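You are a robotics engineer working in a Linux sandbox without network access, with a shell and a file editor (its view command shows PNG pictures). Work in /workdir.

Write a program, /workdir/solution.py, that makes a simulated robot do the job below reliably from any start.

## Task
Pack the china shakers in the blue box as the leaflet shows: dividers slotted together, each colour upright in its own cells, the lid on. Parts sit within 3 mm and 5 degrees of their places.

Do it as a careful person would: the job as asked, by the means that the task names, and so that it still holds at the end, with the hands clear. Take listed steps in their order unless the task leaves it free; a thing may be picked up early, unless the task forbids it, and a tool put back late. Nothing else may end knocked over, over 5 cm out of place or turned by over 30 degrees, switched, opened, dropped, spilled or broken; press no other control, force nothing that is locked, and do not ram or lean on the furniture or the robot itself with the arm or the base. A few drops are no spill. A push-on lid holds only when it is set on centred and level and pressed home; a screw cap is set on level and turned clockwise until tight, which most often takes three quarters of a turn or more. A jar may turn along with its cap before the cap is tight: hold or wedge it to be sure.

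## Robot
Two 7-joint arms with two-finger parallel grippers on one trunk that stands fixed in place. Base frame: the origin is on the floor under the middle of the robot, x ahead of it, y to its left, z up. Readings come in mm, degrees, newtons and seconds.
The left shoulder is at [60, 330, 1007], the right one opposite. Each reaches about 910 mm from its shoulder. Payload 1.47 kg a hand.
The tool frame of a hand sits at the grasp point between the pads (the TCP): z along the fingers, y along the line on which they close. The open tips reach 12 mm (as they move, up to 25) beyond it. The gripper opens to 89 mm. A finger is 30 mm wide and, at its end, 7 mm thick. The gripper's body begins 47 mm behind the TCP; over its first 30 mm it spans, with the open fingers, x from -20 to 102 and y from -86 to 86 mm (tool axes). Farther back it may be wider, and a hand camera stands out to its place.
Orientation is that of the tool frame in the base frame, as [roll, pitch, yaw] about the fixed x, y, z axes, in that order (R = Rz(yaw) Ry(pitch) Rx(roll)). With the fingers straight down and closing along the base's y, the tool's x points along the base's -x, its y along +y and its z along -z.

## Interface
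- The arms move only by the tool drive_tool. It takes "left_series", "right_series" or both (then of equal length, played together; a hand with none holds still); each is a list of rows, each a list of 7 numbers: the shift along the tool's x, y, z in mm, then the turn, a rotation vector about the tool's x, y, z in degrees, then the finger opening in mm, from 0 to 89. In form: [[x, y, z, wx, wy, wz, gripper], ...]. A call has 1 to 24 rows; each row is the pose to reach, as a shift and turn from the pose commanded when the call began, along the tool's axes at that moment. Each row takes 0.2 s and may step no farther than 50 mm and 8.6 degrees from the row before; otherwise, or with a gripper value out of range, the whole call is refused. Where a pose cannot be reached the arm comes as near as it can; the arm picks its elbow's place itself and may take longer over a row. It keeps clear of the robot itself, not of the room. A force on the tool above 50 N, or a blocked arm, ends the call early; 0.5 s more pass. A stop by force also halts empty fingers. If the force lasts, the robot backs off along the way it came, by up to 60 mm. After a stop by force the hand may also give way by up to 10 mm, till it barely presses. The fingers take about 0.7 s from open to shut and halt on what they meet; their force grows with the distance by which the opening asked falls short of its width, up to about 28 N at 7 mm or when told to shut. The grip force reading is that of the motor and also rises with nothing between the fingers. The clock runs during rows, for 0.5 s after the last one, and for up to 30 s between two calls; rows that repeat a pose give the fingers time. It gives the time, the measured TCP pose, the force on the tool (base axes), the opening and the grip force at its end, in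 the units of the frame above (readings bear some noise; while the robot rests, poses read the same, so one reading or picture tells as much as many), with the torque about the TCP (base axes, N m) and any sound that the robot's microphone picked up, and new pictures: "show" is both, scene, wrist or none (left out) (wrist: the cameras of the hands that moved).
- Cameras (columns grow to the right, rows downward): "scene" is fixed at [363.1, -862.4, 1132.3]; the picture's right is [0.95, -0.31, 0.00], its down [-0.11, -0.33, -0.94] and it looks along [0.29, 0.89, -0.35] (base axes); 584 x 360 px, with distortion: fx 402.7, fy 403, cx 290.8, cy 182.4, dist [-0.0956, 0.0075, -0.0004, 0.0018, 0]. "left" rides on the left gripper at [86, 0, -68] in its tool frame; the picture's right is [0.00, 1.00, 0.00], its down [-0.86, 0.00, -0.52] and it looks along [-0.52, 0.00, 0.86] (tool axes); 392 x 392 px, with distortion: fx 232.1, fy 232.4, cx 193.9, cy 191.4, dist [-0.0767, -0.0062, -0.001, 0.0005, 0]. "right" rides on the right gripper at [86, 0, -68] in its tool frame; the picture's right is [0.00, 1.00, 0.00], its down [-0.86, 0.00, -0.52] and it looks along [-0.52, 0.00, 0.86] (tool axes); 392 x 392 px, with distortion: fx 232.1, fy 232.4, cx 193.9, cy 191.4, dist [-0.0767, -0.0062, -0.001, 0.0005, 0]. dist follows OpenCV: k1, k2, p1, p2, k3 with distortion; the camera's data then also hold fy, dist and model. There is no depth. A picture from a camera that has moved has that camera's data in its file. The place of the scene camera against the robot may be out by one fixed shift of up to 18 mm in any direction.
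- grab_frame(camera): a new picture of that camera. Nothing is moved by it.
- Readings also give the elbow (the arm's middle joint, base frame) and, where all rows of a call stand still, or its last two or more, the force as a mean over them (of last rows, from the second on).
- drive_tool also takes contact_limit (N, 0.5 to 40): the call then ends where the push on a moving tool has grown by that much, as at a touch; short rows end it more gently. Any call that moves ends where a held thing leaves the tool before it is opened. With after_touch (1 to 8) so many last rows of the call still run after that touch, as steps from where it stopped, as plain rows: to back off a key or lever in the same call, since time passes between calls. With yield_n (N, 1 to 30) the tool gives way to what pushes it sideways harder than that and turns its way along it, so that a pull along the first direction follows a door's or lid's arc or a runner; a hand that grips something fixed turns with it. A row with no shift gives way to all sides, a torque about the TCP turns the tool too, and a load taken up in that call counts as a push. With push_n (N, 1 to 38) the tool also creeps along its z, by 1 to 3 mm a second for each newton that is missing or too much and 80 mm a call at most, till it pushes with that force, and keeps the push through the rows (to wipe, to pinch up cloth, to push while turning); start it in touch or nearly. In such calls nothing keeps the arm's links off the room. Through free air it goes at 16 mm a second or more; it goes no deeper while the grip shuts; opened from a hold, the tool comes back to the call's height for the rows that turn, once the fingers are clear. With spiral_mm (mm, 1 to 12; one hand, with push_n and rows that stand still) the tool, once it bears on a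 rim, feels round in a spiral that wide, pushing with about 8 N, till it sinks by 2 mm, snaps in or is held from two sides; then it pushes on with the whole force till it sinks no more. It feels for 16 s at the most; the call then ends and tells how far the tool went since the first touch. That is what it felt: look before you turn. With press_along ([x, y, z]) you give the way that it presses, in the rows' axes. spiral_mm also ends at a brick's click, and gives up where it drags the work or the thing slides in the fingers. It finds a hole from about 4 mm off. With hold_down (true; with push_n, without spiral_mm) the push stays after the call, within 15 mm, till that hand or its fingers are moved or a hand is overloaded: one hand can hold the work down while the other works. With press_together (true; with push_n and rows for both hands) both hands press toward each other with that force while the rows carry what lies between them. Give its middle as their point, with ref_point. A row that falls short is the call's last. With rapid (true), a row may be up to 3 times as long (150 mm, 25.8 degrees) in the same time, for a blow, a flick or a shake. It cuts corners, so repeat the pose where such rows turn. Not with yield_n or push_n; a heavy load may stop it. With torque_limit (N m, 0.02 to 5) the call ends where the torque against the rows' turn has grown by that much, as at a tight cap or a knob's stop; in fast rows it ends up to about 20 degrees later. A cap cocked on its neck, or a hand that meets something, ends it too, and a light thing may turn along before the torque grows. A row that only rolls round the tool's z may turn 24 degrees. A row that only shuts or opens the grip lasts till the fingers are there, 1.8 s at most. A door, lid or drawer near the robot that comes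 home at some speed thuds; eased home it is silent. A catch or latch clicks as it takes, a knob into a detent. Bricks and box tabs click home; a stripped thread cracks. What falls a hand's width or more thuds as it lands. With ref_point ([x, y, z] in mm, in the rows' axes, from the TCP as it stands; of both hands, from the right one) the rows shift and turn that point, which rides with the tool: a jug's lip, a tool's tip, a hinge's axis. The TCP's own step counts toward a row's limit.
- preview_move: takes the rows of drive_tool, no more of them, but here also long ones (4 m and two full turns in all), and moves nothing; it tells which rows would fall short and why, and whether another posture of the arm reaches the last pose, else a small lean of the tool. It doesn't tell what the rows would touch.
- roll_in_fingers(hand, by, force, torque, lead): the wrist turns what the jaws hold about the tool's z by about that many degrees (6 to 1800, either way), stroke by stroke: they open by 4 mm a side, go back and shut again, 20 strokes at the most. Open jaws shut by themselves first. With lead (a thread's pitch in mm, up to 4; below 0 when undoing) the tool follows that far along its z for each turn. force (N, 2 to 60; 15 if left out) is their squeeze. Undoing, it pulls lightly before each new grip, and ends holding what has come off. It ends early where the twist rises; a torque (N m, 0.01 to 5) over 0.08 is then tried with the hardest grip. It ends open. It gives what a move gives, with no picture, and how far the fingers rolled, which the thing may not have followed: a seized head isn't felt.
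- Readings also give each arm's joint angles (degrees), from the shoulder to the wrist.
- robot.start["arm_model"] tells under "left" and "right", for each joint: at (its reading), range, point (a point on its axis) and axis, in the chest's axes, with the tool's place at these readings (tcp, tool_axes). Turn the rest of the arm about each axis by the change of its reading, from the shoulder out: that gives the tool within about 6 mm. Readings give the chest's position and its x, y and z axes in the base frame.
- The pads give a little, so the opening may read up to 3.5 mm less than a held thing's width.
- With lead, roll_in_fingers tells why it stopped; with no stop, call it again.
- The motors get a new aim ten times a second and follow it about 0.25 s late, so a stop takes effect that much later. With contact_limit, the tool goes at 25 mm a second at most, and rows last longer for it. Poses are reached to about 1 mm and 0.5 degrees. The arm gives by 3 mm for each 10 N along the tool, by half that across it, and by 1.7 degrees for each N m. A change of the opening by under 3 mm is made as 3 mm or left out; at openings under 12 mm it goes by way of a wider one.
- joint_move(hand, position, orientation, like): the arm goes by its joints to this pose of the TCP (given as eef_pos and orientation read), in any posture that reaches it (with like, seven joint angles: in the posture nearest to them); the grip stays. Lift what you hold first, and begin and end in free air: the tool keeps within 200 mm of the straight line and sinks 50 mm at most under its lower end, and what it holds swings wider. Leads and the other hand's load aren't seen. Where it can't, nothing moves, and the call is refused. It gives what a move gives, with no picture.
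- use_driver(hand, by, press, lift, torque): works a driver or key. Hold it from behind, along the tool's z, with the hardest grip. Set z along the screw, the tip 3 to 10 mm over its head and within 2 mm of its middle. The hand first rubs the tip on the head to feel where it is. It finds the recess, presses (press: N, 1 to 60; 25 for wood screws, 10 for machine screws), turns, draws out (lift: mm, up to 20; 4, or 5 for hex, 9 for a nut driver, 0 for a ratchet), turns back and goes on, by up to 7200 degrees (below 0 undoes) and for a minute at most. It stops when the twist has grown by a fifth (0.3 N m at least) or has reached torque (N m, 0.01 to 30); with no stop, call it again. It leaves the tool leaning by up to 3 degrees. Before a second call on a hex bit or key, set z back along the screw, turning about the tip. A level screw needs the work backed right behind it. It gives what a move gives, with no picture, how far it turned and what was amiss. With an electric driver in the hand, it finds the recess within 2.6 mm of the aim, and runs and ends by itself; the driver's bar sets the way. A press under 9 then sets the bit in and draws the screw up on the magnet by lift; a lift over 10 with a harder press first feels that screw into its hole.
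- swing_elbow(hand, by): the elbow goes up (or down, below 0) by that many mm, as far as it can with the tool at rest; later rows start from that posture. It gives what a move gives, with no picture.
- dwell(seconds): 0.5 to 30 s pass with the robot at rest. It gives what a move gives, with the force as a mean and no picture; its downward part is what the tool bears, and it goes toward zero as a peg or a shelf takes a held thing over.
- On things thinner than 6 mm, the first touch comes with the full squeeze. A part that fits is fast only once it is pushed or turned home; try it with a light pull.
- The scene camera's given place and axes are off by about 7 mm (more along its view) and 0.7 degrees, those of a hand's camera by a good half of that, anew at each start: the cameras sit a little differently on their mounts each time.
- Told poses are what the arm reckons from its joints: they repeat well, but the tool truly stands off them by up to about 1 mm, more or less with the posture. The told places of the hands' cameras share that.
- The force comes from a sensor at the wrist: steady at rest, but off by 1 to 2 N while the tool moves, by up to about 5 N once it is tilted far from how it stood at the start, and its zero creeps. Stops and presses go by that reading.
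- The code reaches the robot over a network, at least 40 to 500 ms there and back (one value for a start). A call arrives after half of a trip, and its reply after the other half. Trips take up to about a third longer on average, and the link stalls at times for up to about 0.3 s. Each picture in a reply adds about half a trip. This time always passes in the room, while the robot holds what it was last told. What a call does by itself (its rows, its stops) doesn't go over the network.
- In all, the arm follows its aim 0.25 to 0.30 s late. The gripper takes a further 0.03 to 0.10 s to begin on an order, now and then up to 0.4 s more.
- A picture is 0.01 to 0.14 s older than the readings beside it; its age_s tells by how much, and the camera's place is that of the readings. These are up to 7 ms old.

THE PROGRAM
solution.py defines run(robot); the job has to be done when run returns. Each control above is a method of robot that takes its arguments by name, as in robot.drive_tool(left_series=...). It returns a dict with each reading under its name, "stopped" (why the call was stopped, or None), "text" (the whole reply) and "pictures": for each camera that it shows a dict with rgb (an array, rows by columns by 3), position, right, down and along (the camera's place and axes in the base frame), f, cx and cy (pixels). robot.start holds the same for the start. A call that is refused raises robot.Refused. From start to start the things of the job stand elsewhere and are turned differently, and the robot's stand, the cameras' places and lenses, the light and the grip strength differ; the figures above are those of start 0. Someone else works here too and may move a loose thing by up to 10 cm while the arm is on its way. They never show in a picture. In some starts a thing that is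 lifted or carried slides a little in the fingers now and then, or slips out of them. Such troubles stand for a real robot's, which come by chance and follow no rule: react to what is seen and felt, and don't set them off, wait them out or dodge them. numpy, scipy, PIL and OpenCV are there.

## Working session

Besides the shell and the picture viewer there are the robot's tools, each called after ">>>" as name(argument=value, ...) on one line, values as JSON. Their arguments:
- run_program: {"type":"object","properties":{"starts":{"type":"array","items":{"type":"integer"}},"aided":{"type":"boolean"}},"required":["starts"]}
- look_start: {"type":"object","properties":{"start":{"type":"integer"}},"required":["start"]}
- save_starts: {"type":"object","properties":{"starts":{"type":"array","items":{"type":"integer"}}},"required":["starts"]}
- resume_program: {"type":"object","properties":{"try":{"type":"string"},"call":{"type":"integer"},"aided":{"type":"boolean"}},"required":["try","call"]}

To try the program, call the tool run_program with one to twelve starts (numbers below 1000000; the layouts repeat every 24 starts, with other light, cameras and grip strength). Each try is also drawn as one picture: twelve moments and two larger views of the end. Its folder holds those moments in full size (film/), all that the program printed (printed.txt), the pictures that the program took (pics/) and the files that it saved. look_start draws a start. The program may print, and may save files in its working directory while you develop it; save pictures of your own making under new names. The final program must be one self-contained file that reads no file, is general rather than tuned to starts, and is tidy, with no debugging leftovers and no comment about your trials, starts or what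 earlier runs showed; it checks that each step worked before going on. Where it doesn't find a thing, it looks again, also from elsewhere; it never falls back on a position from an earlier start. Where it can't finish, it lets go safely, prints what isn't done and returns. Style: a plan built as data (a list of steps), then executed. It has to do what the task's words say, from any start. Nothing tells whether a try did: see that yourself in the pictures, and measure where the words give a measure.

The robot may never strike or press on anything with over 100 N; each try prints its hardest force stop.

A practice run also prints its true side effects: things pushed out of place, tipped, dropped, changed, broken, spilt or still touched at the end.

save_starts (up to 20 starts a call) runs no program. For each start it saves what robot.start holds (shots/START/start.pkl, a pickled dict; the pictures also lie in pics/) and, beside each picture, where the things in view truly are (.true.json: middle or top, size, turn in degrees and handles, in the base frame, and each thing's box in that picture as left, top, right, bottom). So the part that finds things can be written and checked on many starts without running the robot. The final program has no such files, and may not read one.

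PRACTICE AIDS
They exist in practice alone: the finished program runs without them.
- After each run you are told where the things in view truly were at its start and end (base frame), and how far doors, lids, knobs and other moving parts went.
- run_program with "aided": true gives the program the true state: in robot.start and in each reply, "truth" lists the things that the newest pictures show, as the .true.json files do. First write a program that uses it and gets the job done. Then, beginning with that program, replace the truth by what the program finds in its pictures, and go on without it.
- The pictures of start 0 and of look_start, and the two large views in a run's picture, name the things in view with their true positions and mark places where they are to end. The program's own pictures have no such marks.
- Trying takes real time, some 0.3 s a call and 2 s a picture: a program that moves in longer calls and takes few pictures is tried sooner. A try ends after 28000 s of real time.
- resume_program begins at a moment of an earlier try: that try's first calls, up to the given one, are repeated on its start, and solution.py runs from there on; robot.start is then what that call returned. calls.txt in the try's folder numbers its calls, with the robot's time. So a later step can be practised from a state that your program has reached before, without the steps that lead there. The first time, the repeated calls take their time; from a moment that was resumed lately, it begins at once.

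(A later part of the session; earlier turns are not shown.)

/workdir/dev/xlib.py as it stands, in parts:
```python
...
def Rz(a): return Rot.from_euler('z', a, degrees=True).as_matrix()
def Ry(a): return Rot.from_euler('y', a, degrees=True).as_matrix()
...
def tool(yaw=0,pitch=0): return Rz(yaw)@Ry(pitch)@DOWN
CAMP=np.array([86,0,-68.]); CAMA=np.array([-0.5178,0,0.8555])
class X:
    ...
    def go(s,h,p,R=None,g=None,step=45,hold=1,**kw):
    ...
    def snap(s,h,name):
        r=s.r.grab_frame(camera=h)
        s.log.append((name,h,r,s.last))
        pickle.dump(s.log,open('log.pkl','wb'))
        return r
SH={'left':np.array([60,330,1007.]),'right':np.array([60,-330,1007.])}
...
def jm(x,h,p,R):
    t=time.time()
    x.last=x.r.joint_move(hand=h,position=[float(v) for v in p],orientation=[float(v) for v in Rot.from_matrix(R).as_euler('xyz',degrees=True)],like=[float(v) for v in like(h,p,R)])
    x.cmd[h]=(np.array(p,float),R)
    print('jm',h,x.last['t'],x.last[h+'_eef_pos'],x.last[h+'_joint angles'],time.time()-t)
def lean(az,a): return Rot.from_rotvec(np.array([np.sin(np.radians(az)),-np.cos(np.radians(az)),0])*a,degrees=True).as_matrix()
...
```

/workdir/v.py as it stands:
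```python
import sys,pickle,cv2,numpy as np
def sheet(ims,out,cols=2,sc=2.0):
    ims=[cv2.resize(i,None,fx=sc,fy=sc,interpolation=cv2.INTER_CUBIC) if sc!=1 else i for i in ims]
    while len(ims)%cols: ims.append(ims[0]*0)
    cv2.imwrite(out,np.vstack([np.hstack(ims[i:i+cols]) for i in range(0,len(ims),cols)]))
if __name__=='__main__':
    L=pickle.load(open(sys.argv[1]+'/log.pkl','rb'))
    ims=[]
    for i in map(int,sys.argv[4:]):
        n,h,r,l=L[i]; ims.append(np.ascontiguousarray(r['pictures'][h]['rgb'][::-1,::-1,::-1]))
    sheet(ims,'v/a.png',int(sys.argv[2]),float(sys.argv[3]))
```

View /workdir/v/a.png

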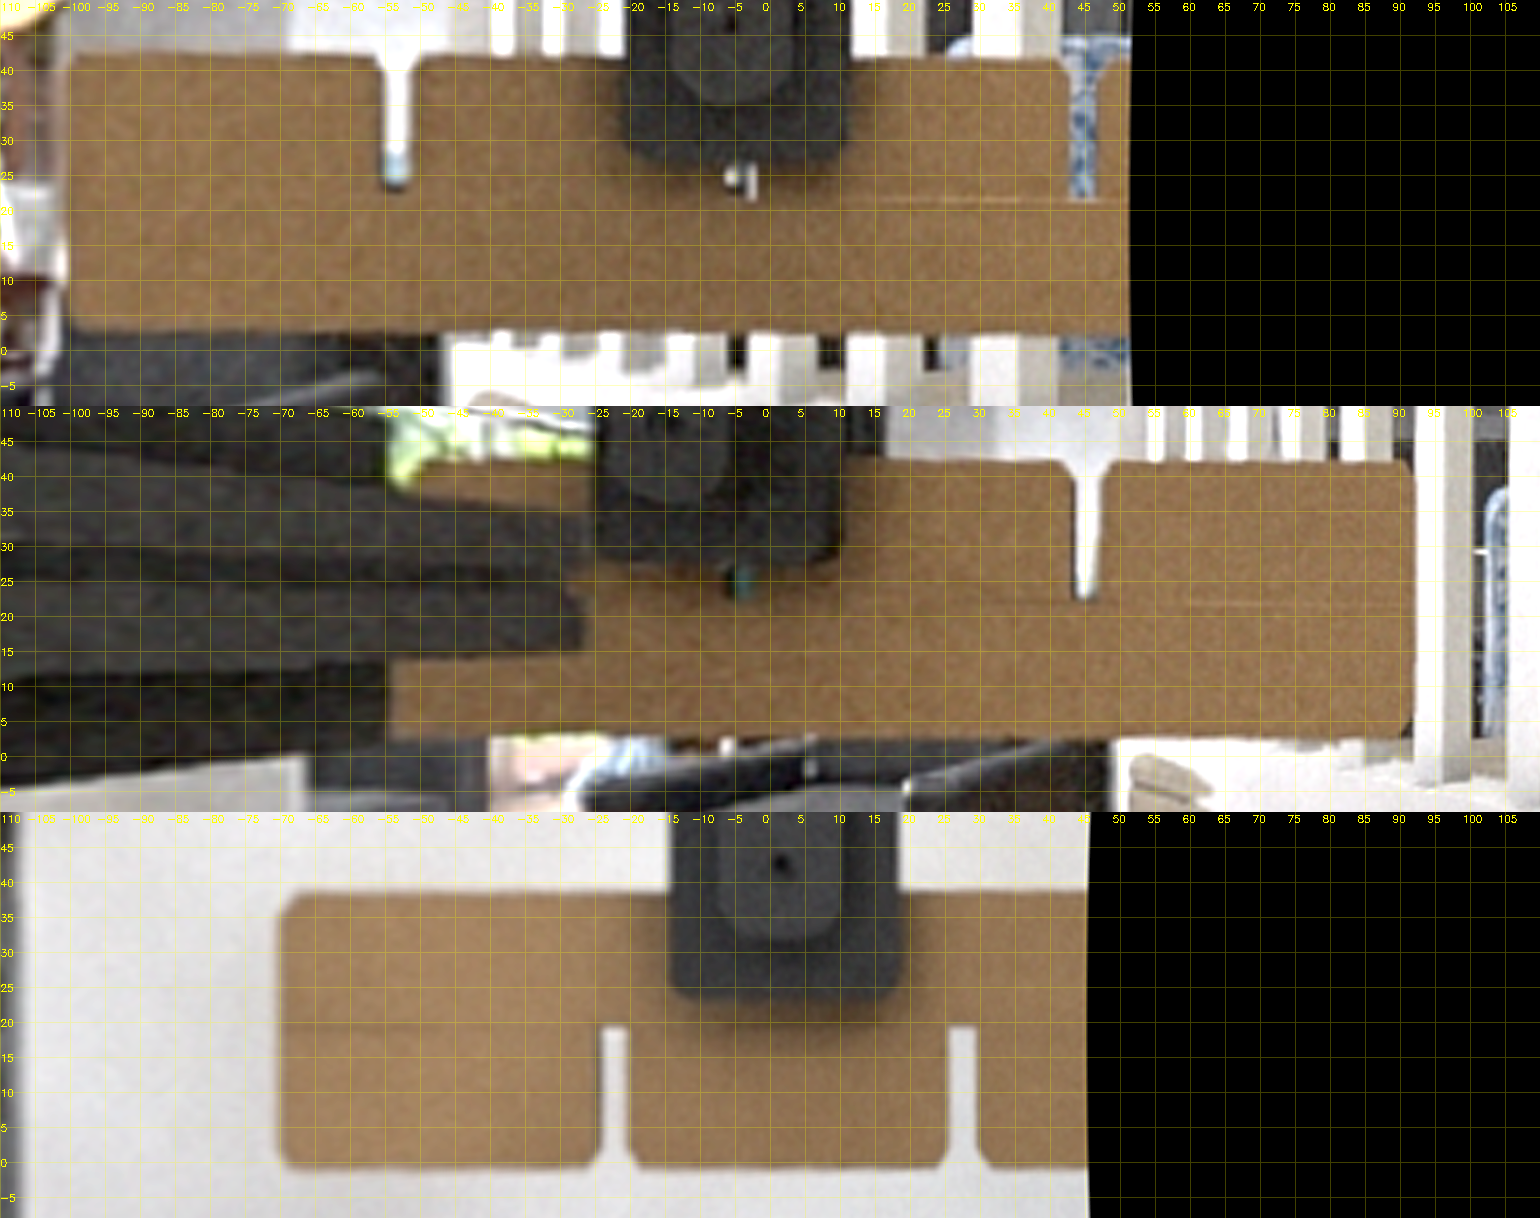

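View /workdir/v/b.png

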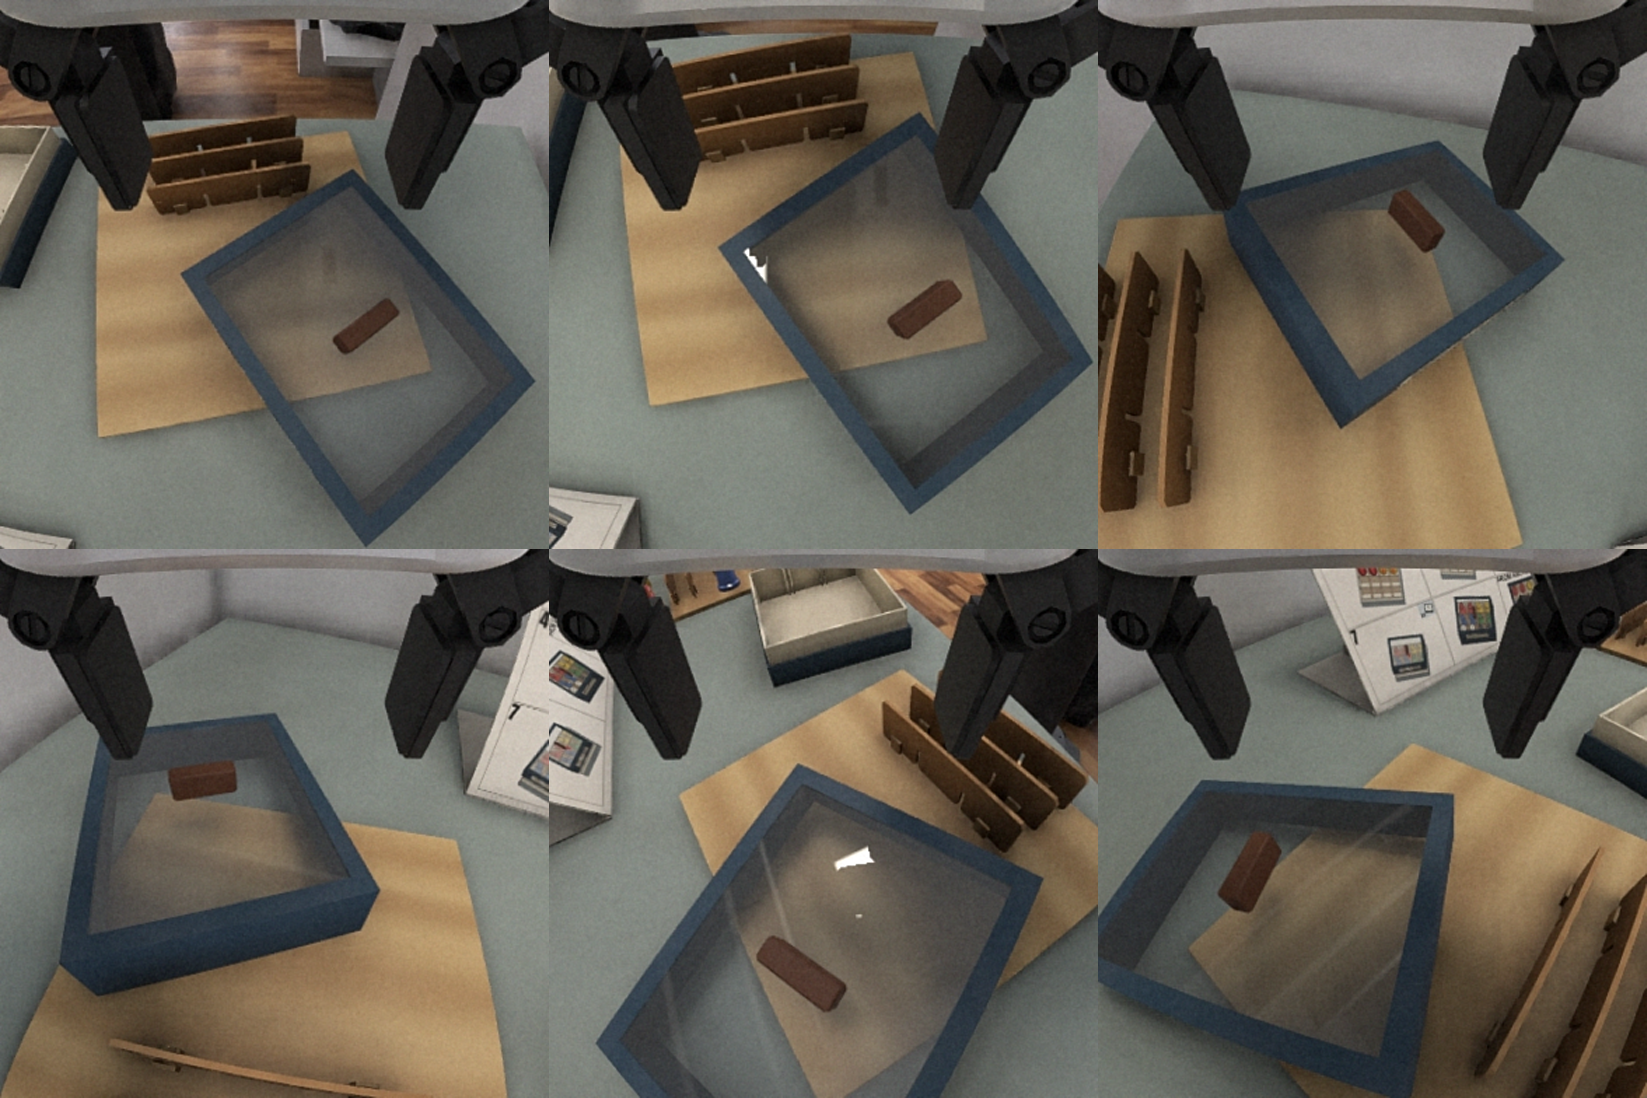

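```bash
cd /workdir; cat > dev/x1.py <<'E'
def run(robot):
    x=X(robot)
    T={}
    for t in robot.start['truth']: T.setdefault(t['name'],[]).append(t)
    x.log.append(('start',None,robot.start,robot.start))
    a=46 if T['long divider'][0]['yaw']>-60 else 0
    B=Rz(a)
    box=np.array(T['blue shaker box'][0]['centre'])
    lo=np.mean([t['centre'] for t in T['long divider']],0)
    sh=np.mean([t['centre'] for t in T['short divider']],0)
    def az(h,p): d=np.array(p)-SH[h]; return np.degrees(np.arctan2(d[1],d[0]))
    for h,p in (('right',[520,-280,1040]),('left',[520,280,1040])):
        x.g[h]=0; x.go(h,[450,p[1],1040]); jm(x,h,p,tool(180))
        x.go(h,[600,p[1],1040],lean(0,25)@tool(180),hold=2); x.snap(h,'first')
    def view(h,pt,turn,ln,d,name):
        A=az(h,pt); R=lean(A,ln)@tool(180+A+turn)
        ray=Ry(10)@CAMA
        p=np.array(pt)-R@(CAMP+d*ray)
        w=p-247*R[:,2]-SH[h]; ww=np.hypot(np.hypot(*(w-R[:,2]*(w@R[:,2]))[:2],)*0+np.linalg.norm(w-R[:,2]*(w@R[:,2]))-76,w@R[:,2])
        if ww>632: p=p-w/np.linalg.norm(w)*(ww-632)
        x.go(h,p,R,hold=2); x.snap(h,name)
    x.go('left',[450,450,1040],tool(200))
    c=lo+B@[-100,0,0]
    for pt,turn,ln in ((c+B@[0,-60,0],0,20),(c+B@[40,-20,0],90,20),(c+B@[100,40,0],0,35),(c+B@[40,40,0],-90,20),(c+B@[-40,110,0],0,20)):
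        view('right',pt,turn,ln,310,'shak')
    for turn in (0,100,-100): view('right',box,turn,25,270,'box')
    x.go('right',[420,-330,1040],tool(180))
    for turn in (100,0,-100): view('left',box,turn,12,260,'box')
    for pt,turn,ln in ((sh+B@[40,0,0],-110,5),(sh+B@[60,0,0],0,20),(sh+B@[160,30,0],0,30),(sh+B@[150,30,0],110,15)):
        view('left',pt,turn,ln,300,'lid')
E
cat dev/xlib.py dev/x1.py > solution.py
```

```text
(no output)
```

>>> run_program(starts=[0,2,11], aided=true)

```text
start 0: the program ran to its end; ended at 69 s after 40 calls; force stops 1, the hardest at 56 N; side effects: none; picture: runs/008_start0/film.png
truly, at the start (base frame, mm): blue shaker box middle [685.0, 63.0, 763.0], turned 86.0 degrees; long divider middle [770.0, -221.0, 768.0], turned -91.0 degrees; long divider middle [803.0, -222.0, 768.0], turned -91.0 degrees; short divider middle [554.0, 385.0, 768.0], turned -82.0 degrees; short divider middle [584.0, 389.0, 768.0], turned -82.0 degrees; short divider middle [614.0, 393.0, 768.0], turned -82.0 degrees; red china shaker middle [647.0, -318.0, 779.0], turned -91.0 degrees; red china shaker middle [499.0, -78.0, 759.0], turned 84.0 degrees; yellow china shaker middle [712.0, -253.0, 779.0], turned -91.0 degrees; yellow china shaker middle [868.0, -199.0, 771.0], turned -88.0 degrees; blue china shaker middle [584.0, -250.0, 779.0], turned -91.0 degrees; blue china shaker middle [715.0, -121.0, 779.0], turned -91.0 degrees; green china shaker middle [652.0, -150.0, 779.0], turned 161.0 degrees; green china shaker middle [726.0, -344.0, 779.0], turned -169.0 degrees; white china shaker middle [574.0, -180.0, 779.0], turned 158.0 degrees; white china shaker middle [648.0, -252.0, 779.0], turned -91.0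 degrees
truly, at the end (base frame, mm): blue shaker box middle [685.0, 63.0, 763.0], turned 86.0 degrees; long divider middle [770.0, -221.0, 768.0], turned -91.0 degrees; long divider middle [803.0, -222.0, 768.0], turned -91.0 degrees; short divider middle [554.0, 385.0, 768.0], turned -82.0 degrees; short divider middle [584.0, 389.0, 768.0], turned -82.0 degrees; short divider middle [614.0, 393.0, 768.0], turned -82.0 degrees; red china shaker middle [647.0, -318.0, 779.0], turned -91.0 degrees; red china shaker middle [499.0, -78.0, 759.0], turned 84.0 degrees; yellow china shaker middle [712.0, -253.0, 779.0], turned -91.0 degrees; yellow china shaker middle [868.0, -199.0, 771.0], turned -88.0 degrees; blue china shaker middle [584.0, -250.0, 779.0], turned -91.0 degrees; blue china shaker middle [715.0, -121.0, 779.0], turned -91.0 degrees; green china shaker middle [652.0, -150.0, 779.0], turned 161.0 degrees; green china shaker middle [726.0, -344.0, 779.0], turned -169.0 degrees; white china shaker middle [574.0, -180.0, 779.0], turned 158.0 degrees; white china shaker middle [648.0, -252.0, 779.0], turned -91.0 degrees
 hand): the force on the tool passed its limit at 56 N (the readings are from after the stop) (hand on the other arm); the commanded pose is now the measured one F [1.8, 2.3, 2.3] gap 0.0 J [-5.7, 33.2, 36.7, 82.7, -22.6, 63.0, -78.2] real 1.0
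t: 58.4
left_eef_pos: [658.0, 97.5, 951.5]
left_orientation: [-171.9, 0.5, -112.2]
left_ft_force: [1.8, 2.3, 2.3]
left_wrist_torque: [-0.22, 0.17, -0.04]
left_finger_gap: 0.0
left_grasp_force: 0.1
left_joint angles: [-5.7, 33.2, 36.7, 82.7, -22.6, 63.0, -78.2]
left_elbow: [258.1, 318.1, 1229.2]
right_eef_pos: [579.4, 48.2, 934.3]
right_orientation: [-156.9, 20.5, -103.6]
right_ft_force: [-2.0, 1.2, 2.6]
right_wrist_torque: [-0.08, 0.0, -0.06]
right_finger_gap: 0.0
right_grasp_force: 18.7
right_joint angles: [-26.1, 71.2, 94.5, 105.2, -96.2, 71.9, -168.1]
right_elbow: [331.1, -404.1, 1105.0]
left joints allow a turn about the tool's z of: [110.0, -270.0]
chest position: [-0.4, 0.4, 1007.0]
chest axes: [[1.0, 0.0, 0.0004], [0.0, 1.0, -0.0004], [-0.0004, 0.0004, 1.0]]
stops so far: 1, the hardest at 56 N
stopped in row 3 (left hand): the force on the tool passed its limit at 56 N (the readings are from after the stop) (hand on the other arm); the commanded pose is now the measured one
left t 62.7 err [ 7.6 -3.7 -7.2] 2.14 stop None F [0.3, -0.1, -0.1] gap 0.0 J [-25.4, 1.2, 19.8, 122.7, 1.4, 36.0, -2.8] real 3.2
t: 62.7
left_eef_pos: [600.5, 380.1, 967.4]
left_orientation: [179.3, -20.3, 4.0]
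left_ft_force: [0.3, -0.1, -0.1]
left_mean force: [0.25, 0.11, -0.12]
left_wrist_torque: [0.03, 0.03, 0.03]
left_finger_gap: 0.0
left_grasp_force: 0.1
left_joint angles: [-25.4, 1.2, 19.8, 122.7, 1.4, 36.0, -2.8]
left_elbow: [117.8, 337.8, 1299.1]
right_eef_pos: [583.5, 44.0, 930.7]
right_orientation: [-158.6, 20.7, -104.5]
right_ft_force: [0.0, -0.9, 0.5]
right_mean force: [0.17, -0.83, 0.39]
right_wrist_torque: [0.12, 0.03, 0.07]
right_finger_gap: 0.0
right_grasp_force: 18.7
right_joint angles: [-26.4, 71.9, 94.4, 104.4, -95.2, 71.7, -168.9]
right_elbow: [332.1, -406.1, 1102.0]
left joints allow a turn about the tool's z of: [170.0, -170.0]
chest position: [-0.0, 0.0, 1007.0]
chest axes: [[1.0, 0.0, 0.0], [0.0, 1.0, 0.0], [0.0, 0.0, 1.0]]
stops so far: 1, the hardest at 56 N
left t 64.4 err [-0.2  0.3 -0.3] 0.23 stop None F [0.2, -0.1, -0.3] gap 0.0 J [-24.6, 9.2, 17.4, 119.5, -6.3, 21.6, 4.4] real 1.2
left t 68.7 err [ 0.6  0.8 -0.7] 0.3 stop None F [0.3, -0.1, 0.0] gap 0.0 J [-14.3, 17.9, 5.2, 98.3, -1.4, 48.9, 108.5] real 3.1

start 2: the program ran to its end; ended at 72 s after 40 calls; force stops 0; side effects: none; picture: runs/008_start2/film.png
truly, at the start (base frame, mm): blue shaker box middle [465.0, 467.0, 763.0], turned 159.0 degrees; long divider middle [752.0, 307.0, 768.0], turned -44.0 degrees; long divider middle [775.0, 330.0, 768.0], turned -44.0 degrees; short divider middle [181.0, 605.0, 768.0], turned -48.0 degrees; short divider middle [204.0, 625.0, 768.0], turned -48.0 degrees; short divider middle [226.0, 645.0, 768.0], turned -48.0 degrees; red china shaker middle [739.0, 151.0, 779.0], turned -44.0 degrees; red china shaker middle [512.0, 251.0, 779.0], turned -51.0 degrees; yellow china shaker middle [748.0, 261.0, 779.0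], turned -131.0 degrees; yellow china shaker middle [825.0, 399.0, 771.0], turned -33.0 degrees; blue china shaker middle [647.0, 151.0, 779.0], turned -44.0 degrees; blue china shaker middle [596.0, 365.0, 775.0], turned 51.0 degrees; green china shaker middle [597.0, 289.0, 779.0], turned -44.0 degrees; green china shaker middle [801.0, 181.0, 779.0], turned 48.0 degrees; white china shaker middle [599.0, 197.0, 779.0], turned -44.0 degrees; white china shaker middle [691.0, 197.0, 779.0], turned -44.0 degrees
truly, at the end (base frame, mm): blue shaker box middle [465.0, 467.0, 763.0], turned 159.0 degrees; long divider middle [752.0, 307.0, 768.0], turned -44.0 degrees; long divider middle [775.0, 330.0, 768.0], turned -44.0 degrees; short divider middle [181.0, 605.0, 768.0], turned -48.0 degrees; short divider middle [204.0, 625.0, 768.0], turned -48.0 degrees; short divider middle [226.0, 645.0, 768.0], turned -48.0 degrees; red china shaker middle [739.0, 151.0, 779.0], turned -44.0 degrees; red china shaker middle [512.0, 251.0, 779.0], turned -51.0 degrees; yellow china shaker middle [748.0, 261.0, 779.0], turned -131.0 degrees; yellow china shaker middle [825.0, 399.0, 771.0], turned -33.0 degrees; blue china shaker middle [647.0, 151.0, 779.0], turned -44.0 degrees; blue china shaker middle [596.0, 365.0, 775.0], turned 51.0 degrees; green china shaker middle [597.0, 289.0, 779.0], turned -44.0 degrees; green china shaker middle [801.0, 181.0, 779.0], turned 48.0 degrees; white china shaker middle [599.0, 197.0, 779.0], turned -44.0 degrees; white china shaker middle [691.0, 197.0, 779.0], turned -44.0 degrees
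.6]
right_wrist_torque: [-0.04, -0.06, -0.04]
right_finger_gap: 0.0
right_grasp_force: 16.6
right_joint angles: [38.1, 78.7, 89.0, 44.8, -90.0, 73.9, -175.3]
right_elbow: [254.1, -110.9, 1064.1]
right hand out of reach, approached as far as the arm can: row 13 (row 13: joint 7 at its end (1 is at the shoulder); short by 1.0 mm and 8.0 degrees)
right joints allow a turn about the tool's z of: [350.0, 0.0]
chest position: [0.1, 0.2, 1007.1]
chest axes: [[1.0, 0.0, 0.0], [0.0, 1.0, 0.0], [0.0, 0.0, 1.0]]
right t 48.0 err [   1.8  678.4 -110.3] 99.03 stop None F [-0.1, -0.2, 0.3] gap 0.0 J [28.1, 77.0, 89.6, 58.8, -88.4, 73.8, -175.0] real 0.9
t: 48.0
left_eef_pos: [449.9, 449.9, 1040.3]
left_orientation: [-179.9, 0.1, 20.0]
left_ft_force: [-0.1, -0.1, 0.0]
left_wrist_torque: [0.02, -0.02, -0.01]
left_finger_gap: 0.0
left_grasp_force: 14.8
left_joint angles: [-4.9, -14.0, -10.9, 119.2, -2.8, 74.7, 5.3]
left_elbow: [38.1, 338.0, 1304.1]
right_eef_pos: [421.8, 348.4, 929.7]
right_orientation: [-171.7, 23.2, -95.0]
right_ft_force: [-0.1, -0.2, 0.3]
right_wrist_torque: [-0.02, -0.04, -0.02]
right_finger_gap: 0.0
right_grasp_force: 16.1
right_joint angles: [28.1, 77.0, 89.6, 58.8, -88.4, 73.8, -175.0]
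right_elbow: [286.9, -148.9, 1072.2]
right hand out of reach, approached as far as the arm can: row 1 (row 1: joint 7 at its end (1 is at the shoulder); short by 15.0 mm and 2.0 degrees)
right joints allow a turn about the tool's z of: [350.0, 0.0]
chest position: [0.2, 0.1, 1007.1]
chest axes: [[1.0, -0.0001, -0.0001], [0.0001, 1.0, 0.0], [0.0001, 0.0, 1.0]]
left t 51.7 err [ 0.4  0.1 -0.5] 0.28 stop None F [0.4, -0.2, -0.2] gap 0.0 J [-21.5, -21.2, 1.6, 147.6, 0.9, 41.6, 98.2] real 3.1
left t 55.5 err [-0.1 -0.4 -0.1] 0.18 stop None F [0.3, 0.0, -0.3] gap 0.0 J [-4.5, -20.2, -13.9, 145.8, -7.1, 42.0, 5.3] real 3.0
left t 59.4 err [1.8 3.  2.3] 1.76 stop None F [6.4, 6.2, 1.1] gap 0.0 J [14.7, -23.9, -31.7, 145.5, -17.4, 45.1, -84.8] real 3.2
left t 61.8 err [-0.3  0.2  0.4] 0.11 stop None F [0.2, -0.4, 0.0] gap 0.0 J [-11.5, -39.7, -39.2, 142.6, -27.6, 67.5, -82.4] real 1.9
left t 65.9 err [ 0.  -0.3 -0.2] 0.29 stop None F [0.3, -0.1, -0.1] gap 0.0 J [-44.9, -45.1, -15.3, 158.2, -16.8, 46.9, 13.1] real 3.1
left t 67.5 err [0.3 0.1 0.2] 0.23 stop None F [0.4, -0.1, -0.1] gap 0.0 J [-45.9, -31.7, -17.5, 157.4, -20.5, 24.2, 15.0] real 1.2
left t 71.6 err [ 0.2  0.2 -0.4] 0.19 stop None F [0.2, -0.5, -0.1] gap 0.0 J [-66.0, -20.0, 0.9, 141.2, 1.5, 43.9, 105.7] real 3.3

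start 11: the program ran to its end; ended at 77 s after 40 calls; force stops 1, the hardest at 66 N; side effects: none; picture: runs/008_start11/film.png
truly, at the start (base frame, mm): blue shaker box middle [644.0, 158.0, 763.0], turned -86.0 degrees; long divider middle [765.0, -170.0, 768.0], turned -90.0 degrees; long divider middle [798.0, -170.0, 768.0], turned -90.0 degrees; short divider middle [560.0, 440.0, 768.0], turned -90.0 degrees; short divider middle [590.0, 440.0, 768.0], turned -90.0 degrees; short divider middle [620.0, 440.0, 768.0], turned -90.0 degrees; red china shaker middle [696.0, -292.0, 779.0], turned -135.0 degrees; red china shaker middle [508.0, 2.0, 759.0], turned -131.0 degrees; yellow china shaker middle [708.0, -203.0, 779.0], turned -90.0 degrees; yellow china shaker middle [644.0, -137.0, 779.0], turned -90.0 degrees; blue china shaker middle [566.0, -219.0, 779.0], turned -100.0 degrees; blue china shaker middle [703.0, -47.0, 779.0], turned -66.0 degrees; green china shaker middle [656.0, 21.0, 756.0], turned 144.0 degrees; green china shaker middle [854.0, -161.0, 771.0], turned 51.0 degrees; white china shaker middle [795.0, -353.0, 757.0], turned 6.0 degrees; white china shaker middle [644.0, -203.0, 779.0], turned -90.0 degrees
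truly, at the end (base frame, mm): blue shaker box middle [644.0, 158.0, 763.0], turned -86.0 degrees; long divider middle [765.0, -170.0, 768.0], turned -90.0 degrees; long divider middle [798.0, -170.0, 768.0], turned -90.0 degrees; short divider middle [560.0, 440.0, 768.0], turned -90.0 degrees; short divider middle [590.0, 440.0, 768.0], turned -90.0 degrees; short divider middle [620.0, 440.0, 768.0], turned -90.0 degrees; red china shaker middle [696.0, -292.0, 779.0], turned -135.0 degrees; red china shaker middle [508.0, 2.0, 759.0], turned -131.0 degrees; yellow china shaker middle [708.0, -203.0, 779.0], turned -90.0 degrees; yellow china shaker middle [644.0, -137.0, 779.0], turned -90.0 degrees; blue china shaker middle [566.0, -219.0, 779.0], turned -100.0 degrees; blue china shaker middle [703.0, -47.0, 779.0], turned -66.0 degrees; green china shaker middle [656.0, 21.0, 756.0], turned 144.0 degrees; green china shaker middle [854.0, -161.0, 771.0], turned 51.0 degrees; white china shaker middle [795.0, -353.0, 757.0], turned 6.0 degrees; white china shaker middle [644.0, -203.0, 779.0], turned -90.0 degrees
ation: [-171.0, -0.2, -108.2]
left_ft_force: [46.0, -1.1, 5.2]
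left_mean force: [46.22, -0.87, 4.99]
left_wrist_torque: [-0.27, 3.13, 3.94]
left_finger_gap: 0.0
left_grasp_force: 22.0
left_joint angles: [-8.9, 18.2, 27.4, 102.4, -9.9, 52.7, -86.0]
left_elbow: [197.9, 327.0, 1271.1]
right_eef_pos: [554.3, 117.1, 927.4]
right_orientation: [-159.8, 21.7, -100.3]
right_ft_force: [-45.1, -0.3, -6.6]
right_mean force: [-45.54, -0.21, -6.5]
right_wrist_torque: [0.23, -3.5, -1.19]
right_finger_gap: 0.0
right_grasp_force: 21.3
right_joint angles: [-15.9, 73.5, 93.3, 98.8, -96.0, 71.7, -168.7]
right_elbow: [344.0, -356.1, 1093.0]
left joints allow a turn about the tool's z of: [110.0, -270.0]
chest position: [0.0, 0.0, 1006.8]
chest axes: [[1.0, 0.0, 0.0], [0.0, 1.0, 0.0], [0.0, 0.0, 1.0]]
left t 64.9 err [   6.2 -178.9  -28.1] 8.19 stop stopped in row 4 (left hand): the force on the tool passed its limit at 66 N (the readings are from after the stop) (hand on the other arm); the commanded pose is now the measured one F [1.9, 5.5, 1.1] gap 0.0 J [-13.2, 14.8, 25.6, 104.6, -9.4, 55.5, -90.8] real 1.4
t: 64.9
left_eef_pos: [614.6, 235.5, 950.2]
left_orientation: [-173.4, 2.1, -106.9]
left_ft_force: [1.9, 5.5, 1.1]
left_wrist_torque: [-0.56, 0.15, -0.05]
left_finger_gap: 0.0
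left_grasp_force: 0.0
left_joint angles: [-13.2, 14.8, 25.6, 104.6, -9.4, 55.5, -90.8]
left_elbow: [182.9, 335.2, 1278.2]
right_eef_pos: [575.1, 109.3, 931.7]
right_orientation: [-159.7, 19.6, -100.8]
right_ft_force: [-1.4, -6.8, -1.8]
right_wrist_torque: [0.75, -0.19, 0.23]
right_finger_gap: 0.0
right_grasp_force: 21.6
right_joint angles: [-14.4, 72.8, 92.8, 94.3, -94.3, 73.5, -172.1]
right_elbow: [342.9, -347.9, 1096.0]
left joints allow a turn about the tool's z of: [90.0, -270.0]
chest position: [0.0, -0.1, 1006.8]
chest axes: [[1.0, 0.0001, -0.0001], [-0.0001, 1.0, 0.0001], [0.0001, -0.0001, 1.0]]
stops so far: 1, the hardest at 66 N
stopped in row 4 (left hand): the force on the tool passed its limit at 66 N (the readings are from after the stop) (hand on the other arm); the commanded pose is now the measured one
left t 69.6 err [-0.2 -3.6  0.4] 0.78 stop None F [0.0, 0.2, 0.1] gap 0.0 J [-20.1, 1.4, 10.1, 121.2, -1.3, 36.9, 1.2] real 3.2
left t 71.8 err [-0.3 -3.6  0.6] 0.6 stop None F [-0.2, 0.3, -0.1] gap 0.0 J [-19.9, 11.1, 9.0, 116.6, -4.3, 21.9, 3.1] real 1.3
left t 76.4 err [-0.  -4.4  0.8] 0.71 stop None F [-0.2, 0.6, 0.3] gap 0.0 J [-6.5, 20.0, -7.8, 95.4, 3.9, 49.2, 105.7] real 3.3
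```

```bash
cd /workdir
cat > dev/p1_geometry.py <<'E'
import itertools
from collections import namedtuple

import cv2
import numpy as np
from scipy import ndimage
from scipy.spatial.transform import Rotation

inv = np.linalg.inv
norm = np.linalg.norm
UP = np.array([0.0, 0.0, 1.0])


class Trouble(Exception):
    """A step did not go as planned."""


# --------------------------------------------------------------------------
# Poses: 4 x 4 matrices in mm, angles in degrees
# --------------------------------------------------------------------------

def frame(axes=np.eye(3), origin=(0, 0, 0)):
    pose = np.eye(4)
    pose[:3, :3], pose[:3, 3] = axes, origin
    return pose


def shift(x=0.0, y=0.0, z=0.0):
    return frame(origin=(x, y, z))


def turn(x=0.0, y=0.0, z=0.0):
    return frame(Rotation.from_rotvec([x, y, z], degrees=True).as_matrix())


def apply(pose, points):
    return np.asarray(points, float) @ pose[:3, :3].T + pose[:3, 3]


def turn_of(pose):
    return Rotation.from_matrix(pose[:3, :3]).as_rotvec(degrees=True)


def unit(vectors):
    return vectors / np.maximum(norm(vectors, axis=-1, keepdims=True), 1e-9)


def wrap(angle):
    return (angle + 180) % 360 - 180


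def bearing(vector):
    return np.degrees(np.arctan2(vector[1], vector[0]))


def angle_between(a, b):
    return np.degrees(np.arccos(np.clip(unit(a) @ unit(b), -1, 1)))


def tipping(axis):
    """The least turn that takes the vertical to this axis."""
    hinge = np.cross(UP, axis)
    return turn(*unit(hinge) * angle_between(UP, axis))


def raised(pose, height):
    return shift(z=height) @ pose


def apart(a, b):
    """Distance and angle between two poses."""
    return norm(a[:3, 3] - b[:3, 3]), norm(turn_of(inv(a) @ b))


def corners(low, high):
    return np.array(list(itertools.product(*zip(low, high))), float)


# --------------------------------------------------------------------------
# Shapes: each gives distances, what it hides, and the outline to look for
# --------------------------------------------------------------------------

Outline = namedtuple('Outline', 'points tangents inward tones')


class Blocks:
    """A shape made of blocks.  Each edge is (from, to, way into its face,
    normal of that face, normal of the next face if only seen as a silhouette, tone)."""

    def __init__(self, blocks, edges=(), spacing=5.0):
        self.low, self.high = (np.array(side, float) for side in zip(*blocks))
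        self.middle = (self.low.min(0) + self.high.max(0)) / 2
        self.radius = norm(self.high.max(0) - self.middle)
        rows, self.tones = [], []
        for start, end, inward, facing, beyond, tone in edges:
            count = max(2, int(norm(end - start) / spacing))
            for part in (np.arange(count) + 0.5) / count:
                rows.append([start + part * (end - start), unit(end - start), inward, facing, beyond])
                self.tones.append(tone)
        self.edges, self.tones = np.array(rows, float).reshape(-1, 5, 3), np.array(self.tones)

    def distance(self, points):
        beyond = np.maximum(self.low - points[:, None], points[:, None] - self.high)
        return (norm(np.maximum(beyond, 0), axis=2) + np.minimum(beyond.max(2), 0)).min(1)

    def hides(self, points, eye):
        rays = points - eye
        rays = np.where(np.abs(rays) < 1e-6, 1e-6, rays)[:, None]
        a, b = (self.low + 0.2 - eye) / rays, (self.high - 0.2 - eye) / rays
        enter, leave = np.minimum(a, b).max(2), np.maximum(a, b).min(2)
        return ((enter < leave) & (enter < 1) & (leave > 0)).any(1)

    def outline(self, eye):
        points, tangents, inward, facing, beyond = self.edges.transpose(1, 0, 2)
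        sight = unit(eye - points)
        seen = ((sight * facing).sum(1) > 0.1) & ((sight * beyond).sum(1) <= 0)
        seen[seen] = ~self.hides(points[seen] + 0.3 * facing[seen], eye)
        return Outline(points[seen], tangents[seen], inward[seen], self.tones[seen])

    def skin(self, spacing):
        return np.vstack([hull_points(corners(low, high), spacing) for low, high in zip(self.low, self.high)])


def face_edges(low, high, axis, side, tone, silhouette=True, hole=False):
    """The four edges of one face of a block, or of a hole in a face."""
    axes, ends = np.eye(3), np.array([low, high], float)
    edges = []
    for across, end in itertools.product([k for k in range(3) if k != axis], (0, 1)):
        start, stop = ends.copy()
        start[axis] = stop[axis] = ends[side, axis]
        start[across] = stop[across] = ends[end, across]
        outward = axes[across] * (2 * end - 1)
        edges.append((start, stop, outward if hole else -outward, axes[axis] * (2 * side - 1),
                      outward * silhouette, tone))
    return edges


def block_edges(low, high, tone):
    return [edge for axis in range(3) for side in (0, 1) for edge in face_edges(low, high, axis, side, tone)]


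def hull_points(eight, spacing):
    """Points all over the faces of a six-sided body."""
    body = eight.reshape(2, 2, 2, 3)
    counts = [2 + int(norm(np.diff(body, axis=k), axis=-1).max() / spacing) for k in range(3)]
    grid = np.stack(np.meshgrid(*[np.linspace(0, 1, n) for n in counts], indexing='ij'), -1).reshape(-1, 3)
    grid = grid[((grid == 0) | (grid == 1)).any(1)]
    a, b, c = np.stack([1 - grid, grid], -1).transpose(1, 0, 2)
    return np.einsum('ni,nj,nk,ijkd->nd', a, b, c, body)


class Turned:
    """A shape that is round about its z, given by (height, radius) from the foot up."""

    def __init__(self, tone, profile):
        self.tone = tone
        self.z, self.r = np.array(profile, float).T
        self.height = self.z[-1]
        self.middle = UP * self.height / 2
        self.radius = np.hypot(self.r, self.z - self.height / 2).max()
        slopes = unit(np.stack([np.diff(self.z), -np.diff(self.r)], 1))
        self.normals = np.vstack([[0, -1], slopes, [0, 1]])

    def width_at(self, z):
        return np.interp(z, self.z, self.r)

    def distance(self, points):
        z = points[..., 2]
        side = np.hypot(points[..., 0], points[..., 1]) - self.width_at(z)
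        end = np.maximum(-z, z - self.height)
        return np.hypot(np.maximum(side, 0), np.maximum(end, 0)) + np.minimum(np.maximum(side, end), 0)

    def pierced(self, points, eye, beyond):
        rays = unit(points - eye)
        depths = (rays @ (self.middle - eye))[:, None] + np.linspace(-self.radius, self.radius, 41)
        inside = self.distance(eye + depths[..., None] * rays[:, None]) < -0.3
        return (inside & (beyond | (depths < norm(points - eye, axis=1)[:, None]))).any(1)

    def hides(self, points, eye):
        return self.pierced(points, eye, False)

    def outline(self, eye):
        far, towards = max(np.hypot(*eye[:2]), 1e-6), np.arctan2(eye[1], eye[0])
        rows = []
        ring = np.radians(np.arange(4, 360, 8)) + towards
        for k, (z, r) in enumerate(zip(self.z, self.r)):
            below, above = self.normals[k], self.normals[k + 1]
            sight = np.stack([far * np.cos(ring - towards) - r, np.full(len(ring), eye[2] - z)], 1)
            if below[0] * above[1] > below[1] * above[0]:
                rim = (sight @ below) * (sight @ above) < 0
                rows += [(a, r, z, 1, 0, 0, *unit(below + above)) for a in ring[rim]]
            if k + 1 < len(self.z):
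                cosine = (r - above[1] * (eye[2] - z) / above[0]) / far
                heights = np.arange(z + 1, self.z[k + 1] - 0.5, 2.0) if abs(cosine) < 1 else ()
                rows += [(towards + side * np.arccos(cosine), self.width_at(h), h, 0, -above[1], above[0], *above)
                         for h in heights for side in (-1, 1)]
        a, r, z, t_round, t_out, t_up, n_out, n_up = np.array(rows).reshape(-1, 8).T[..., None]
        out = np.hstack([np.cos(a), np.sin(a), 0 * a])
        points = r * out + z * UP
        tangents = t_round * np.cross(UP, out) + t_out * out + t_up * UP
        seen = ~self.pierced(points, eye, True)
        return Outline(points[seen], tangents[seen], -(n_out * out + n_up * UP)[seen],
                       np.full(seen.sum(), self.tone))

    def skin(self, spacing):
        heights = np.union1d(self.z, np.arange(0, self.height, spacing))
        ring = np.linspace(0, 2 * np.pi, int(120 / spacing), endpoint=False)
        return np.array([(r * np.cos(a), r * np.sin(a), z) for z, r in zip(heights, self.width_at(heights)) for a in ring])
E
python3 - <<'E'
from meas import *
import os
# colour statistics from start pictures
rows=[]
for s in range(24):
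    if s==16: continue
    st=pickle.load(open(f'shots/{s}/start.pkl','rb'))
    p=st['pictures']['left'];im=p['rgb']
    rows.append(im[::-1,::-1,::-1])
from v import sheet
sheet([np.ascontiguousarray(r) for r in rows],'v/a.png',6,.75)
E
```

```text
(no output)
```

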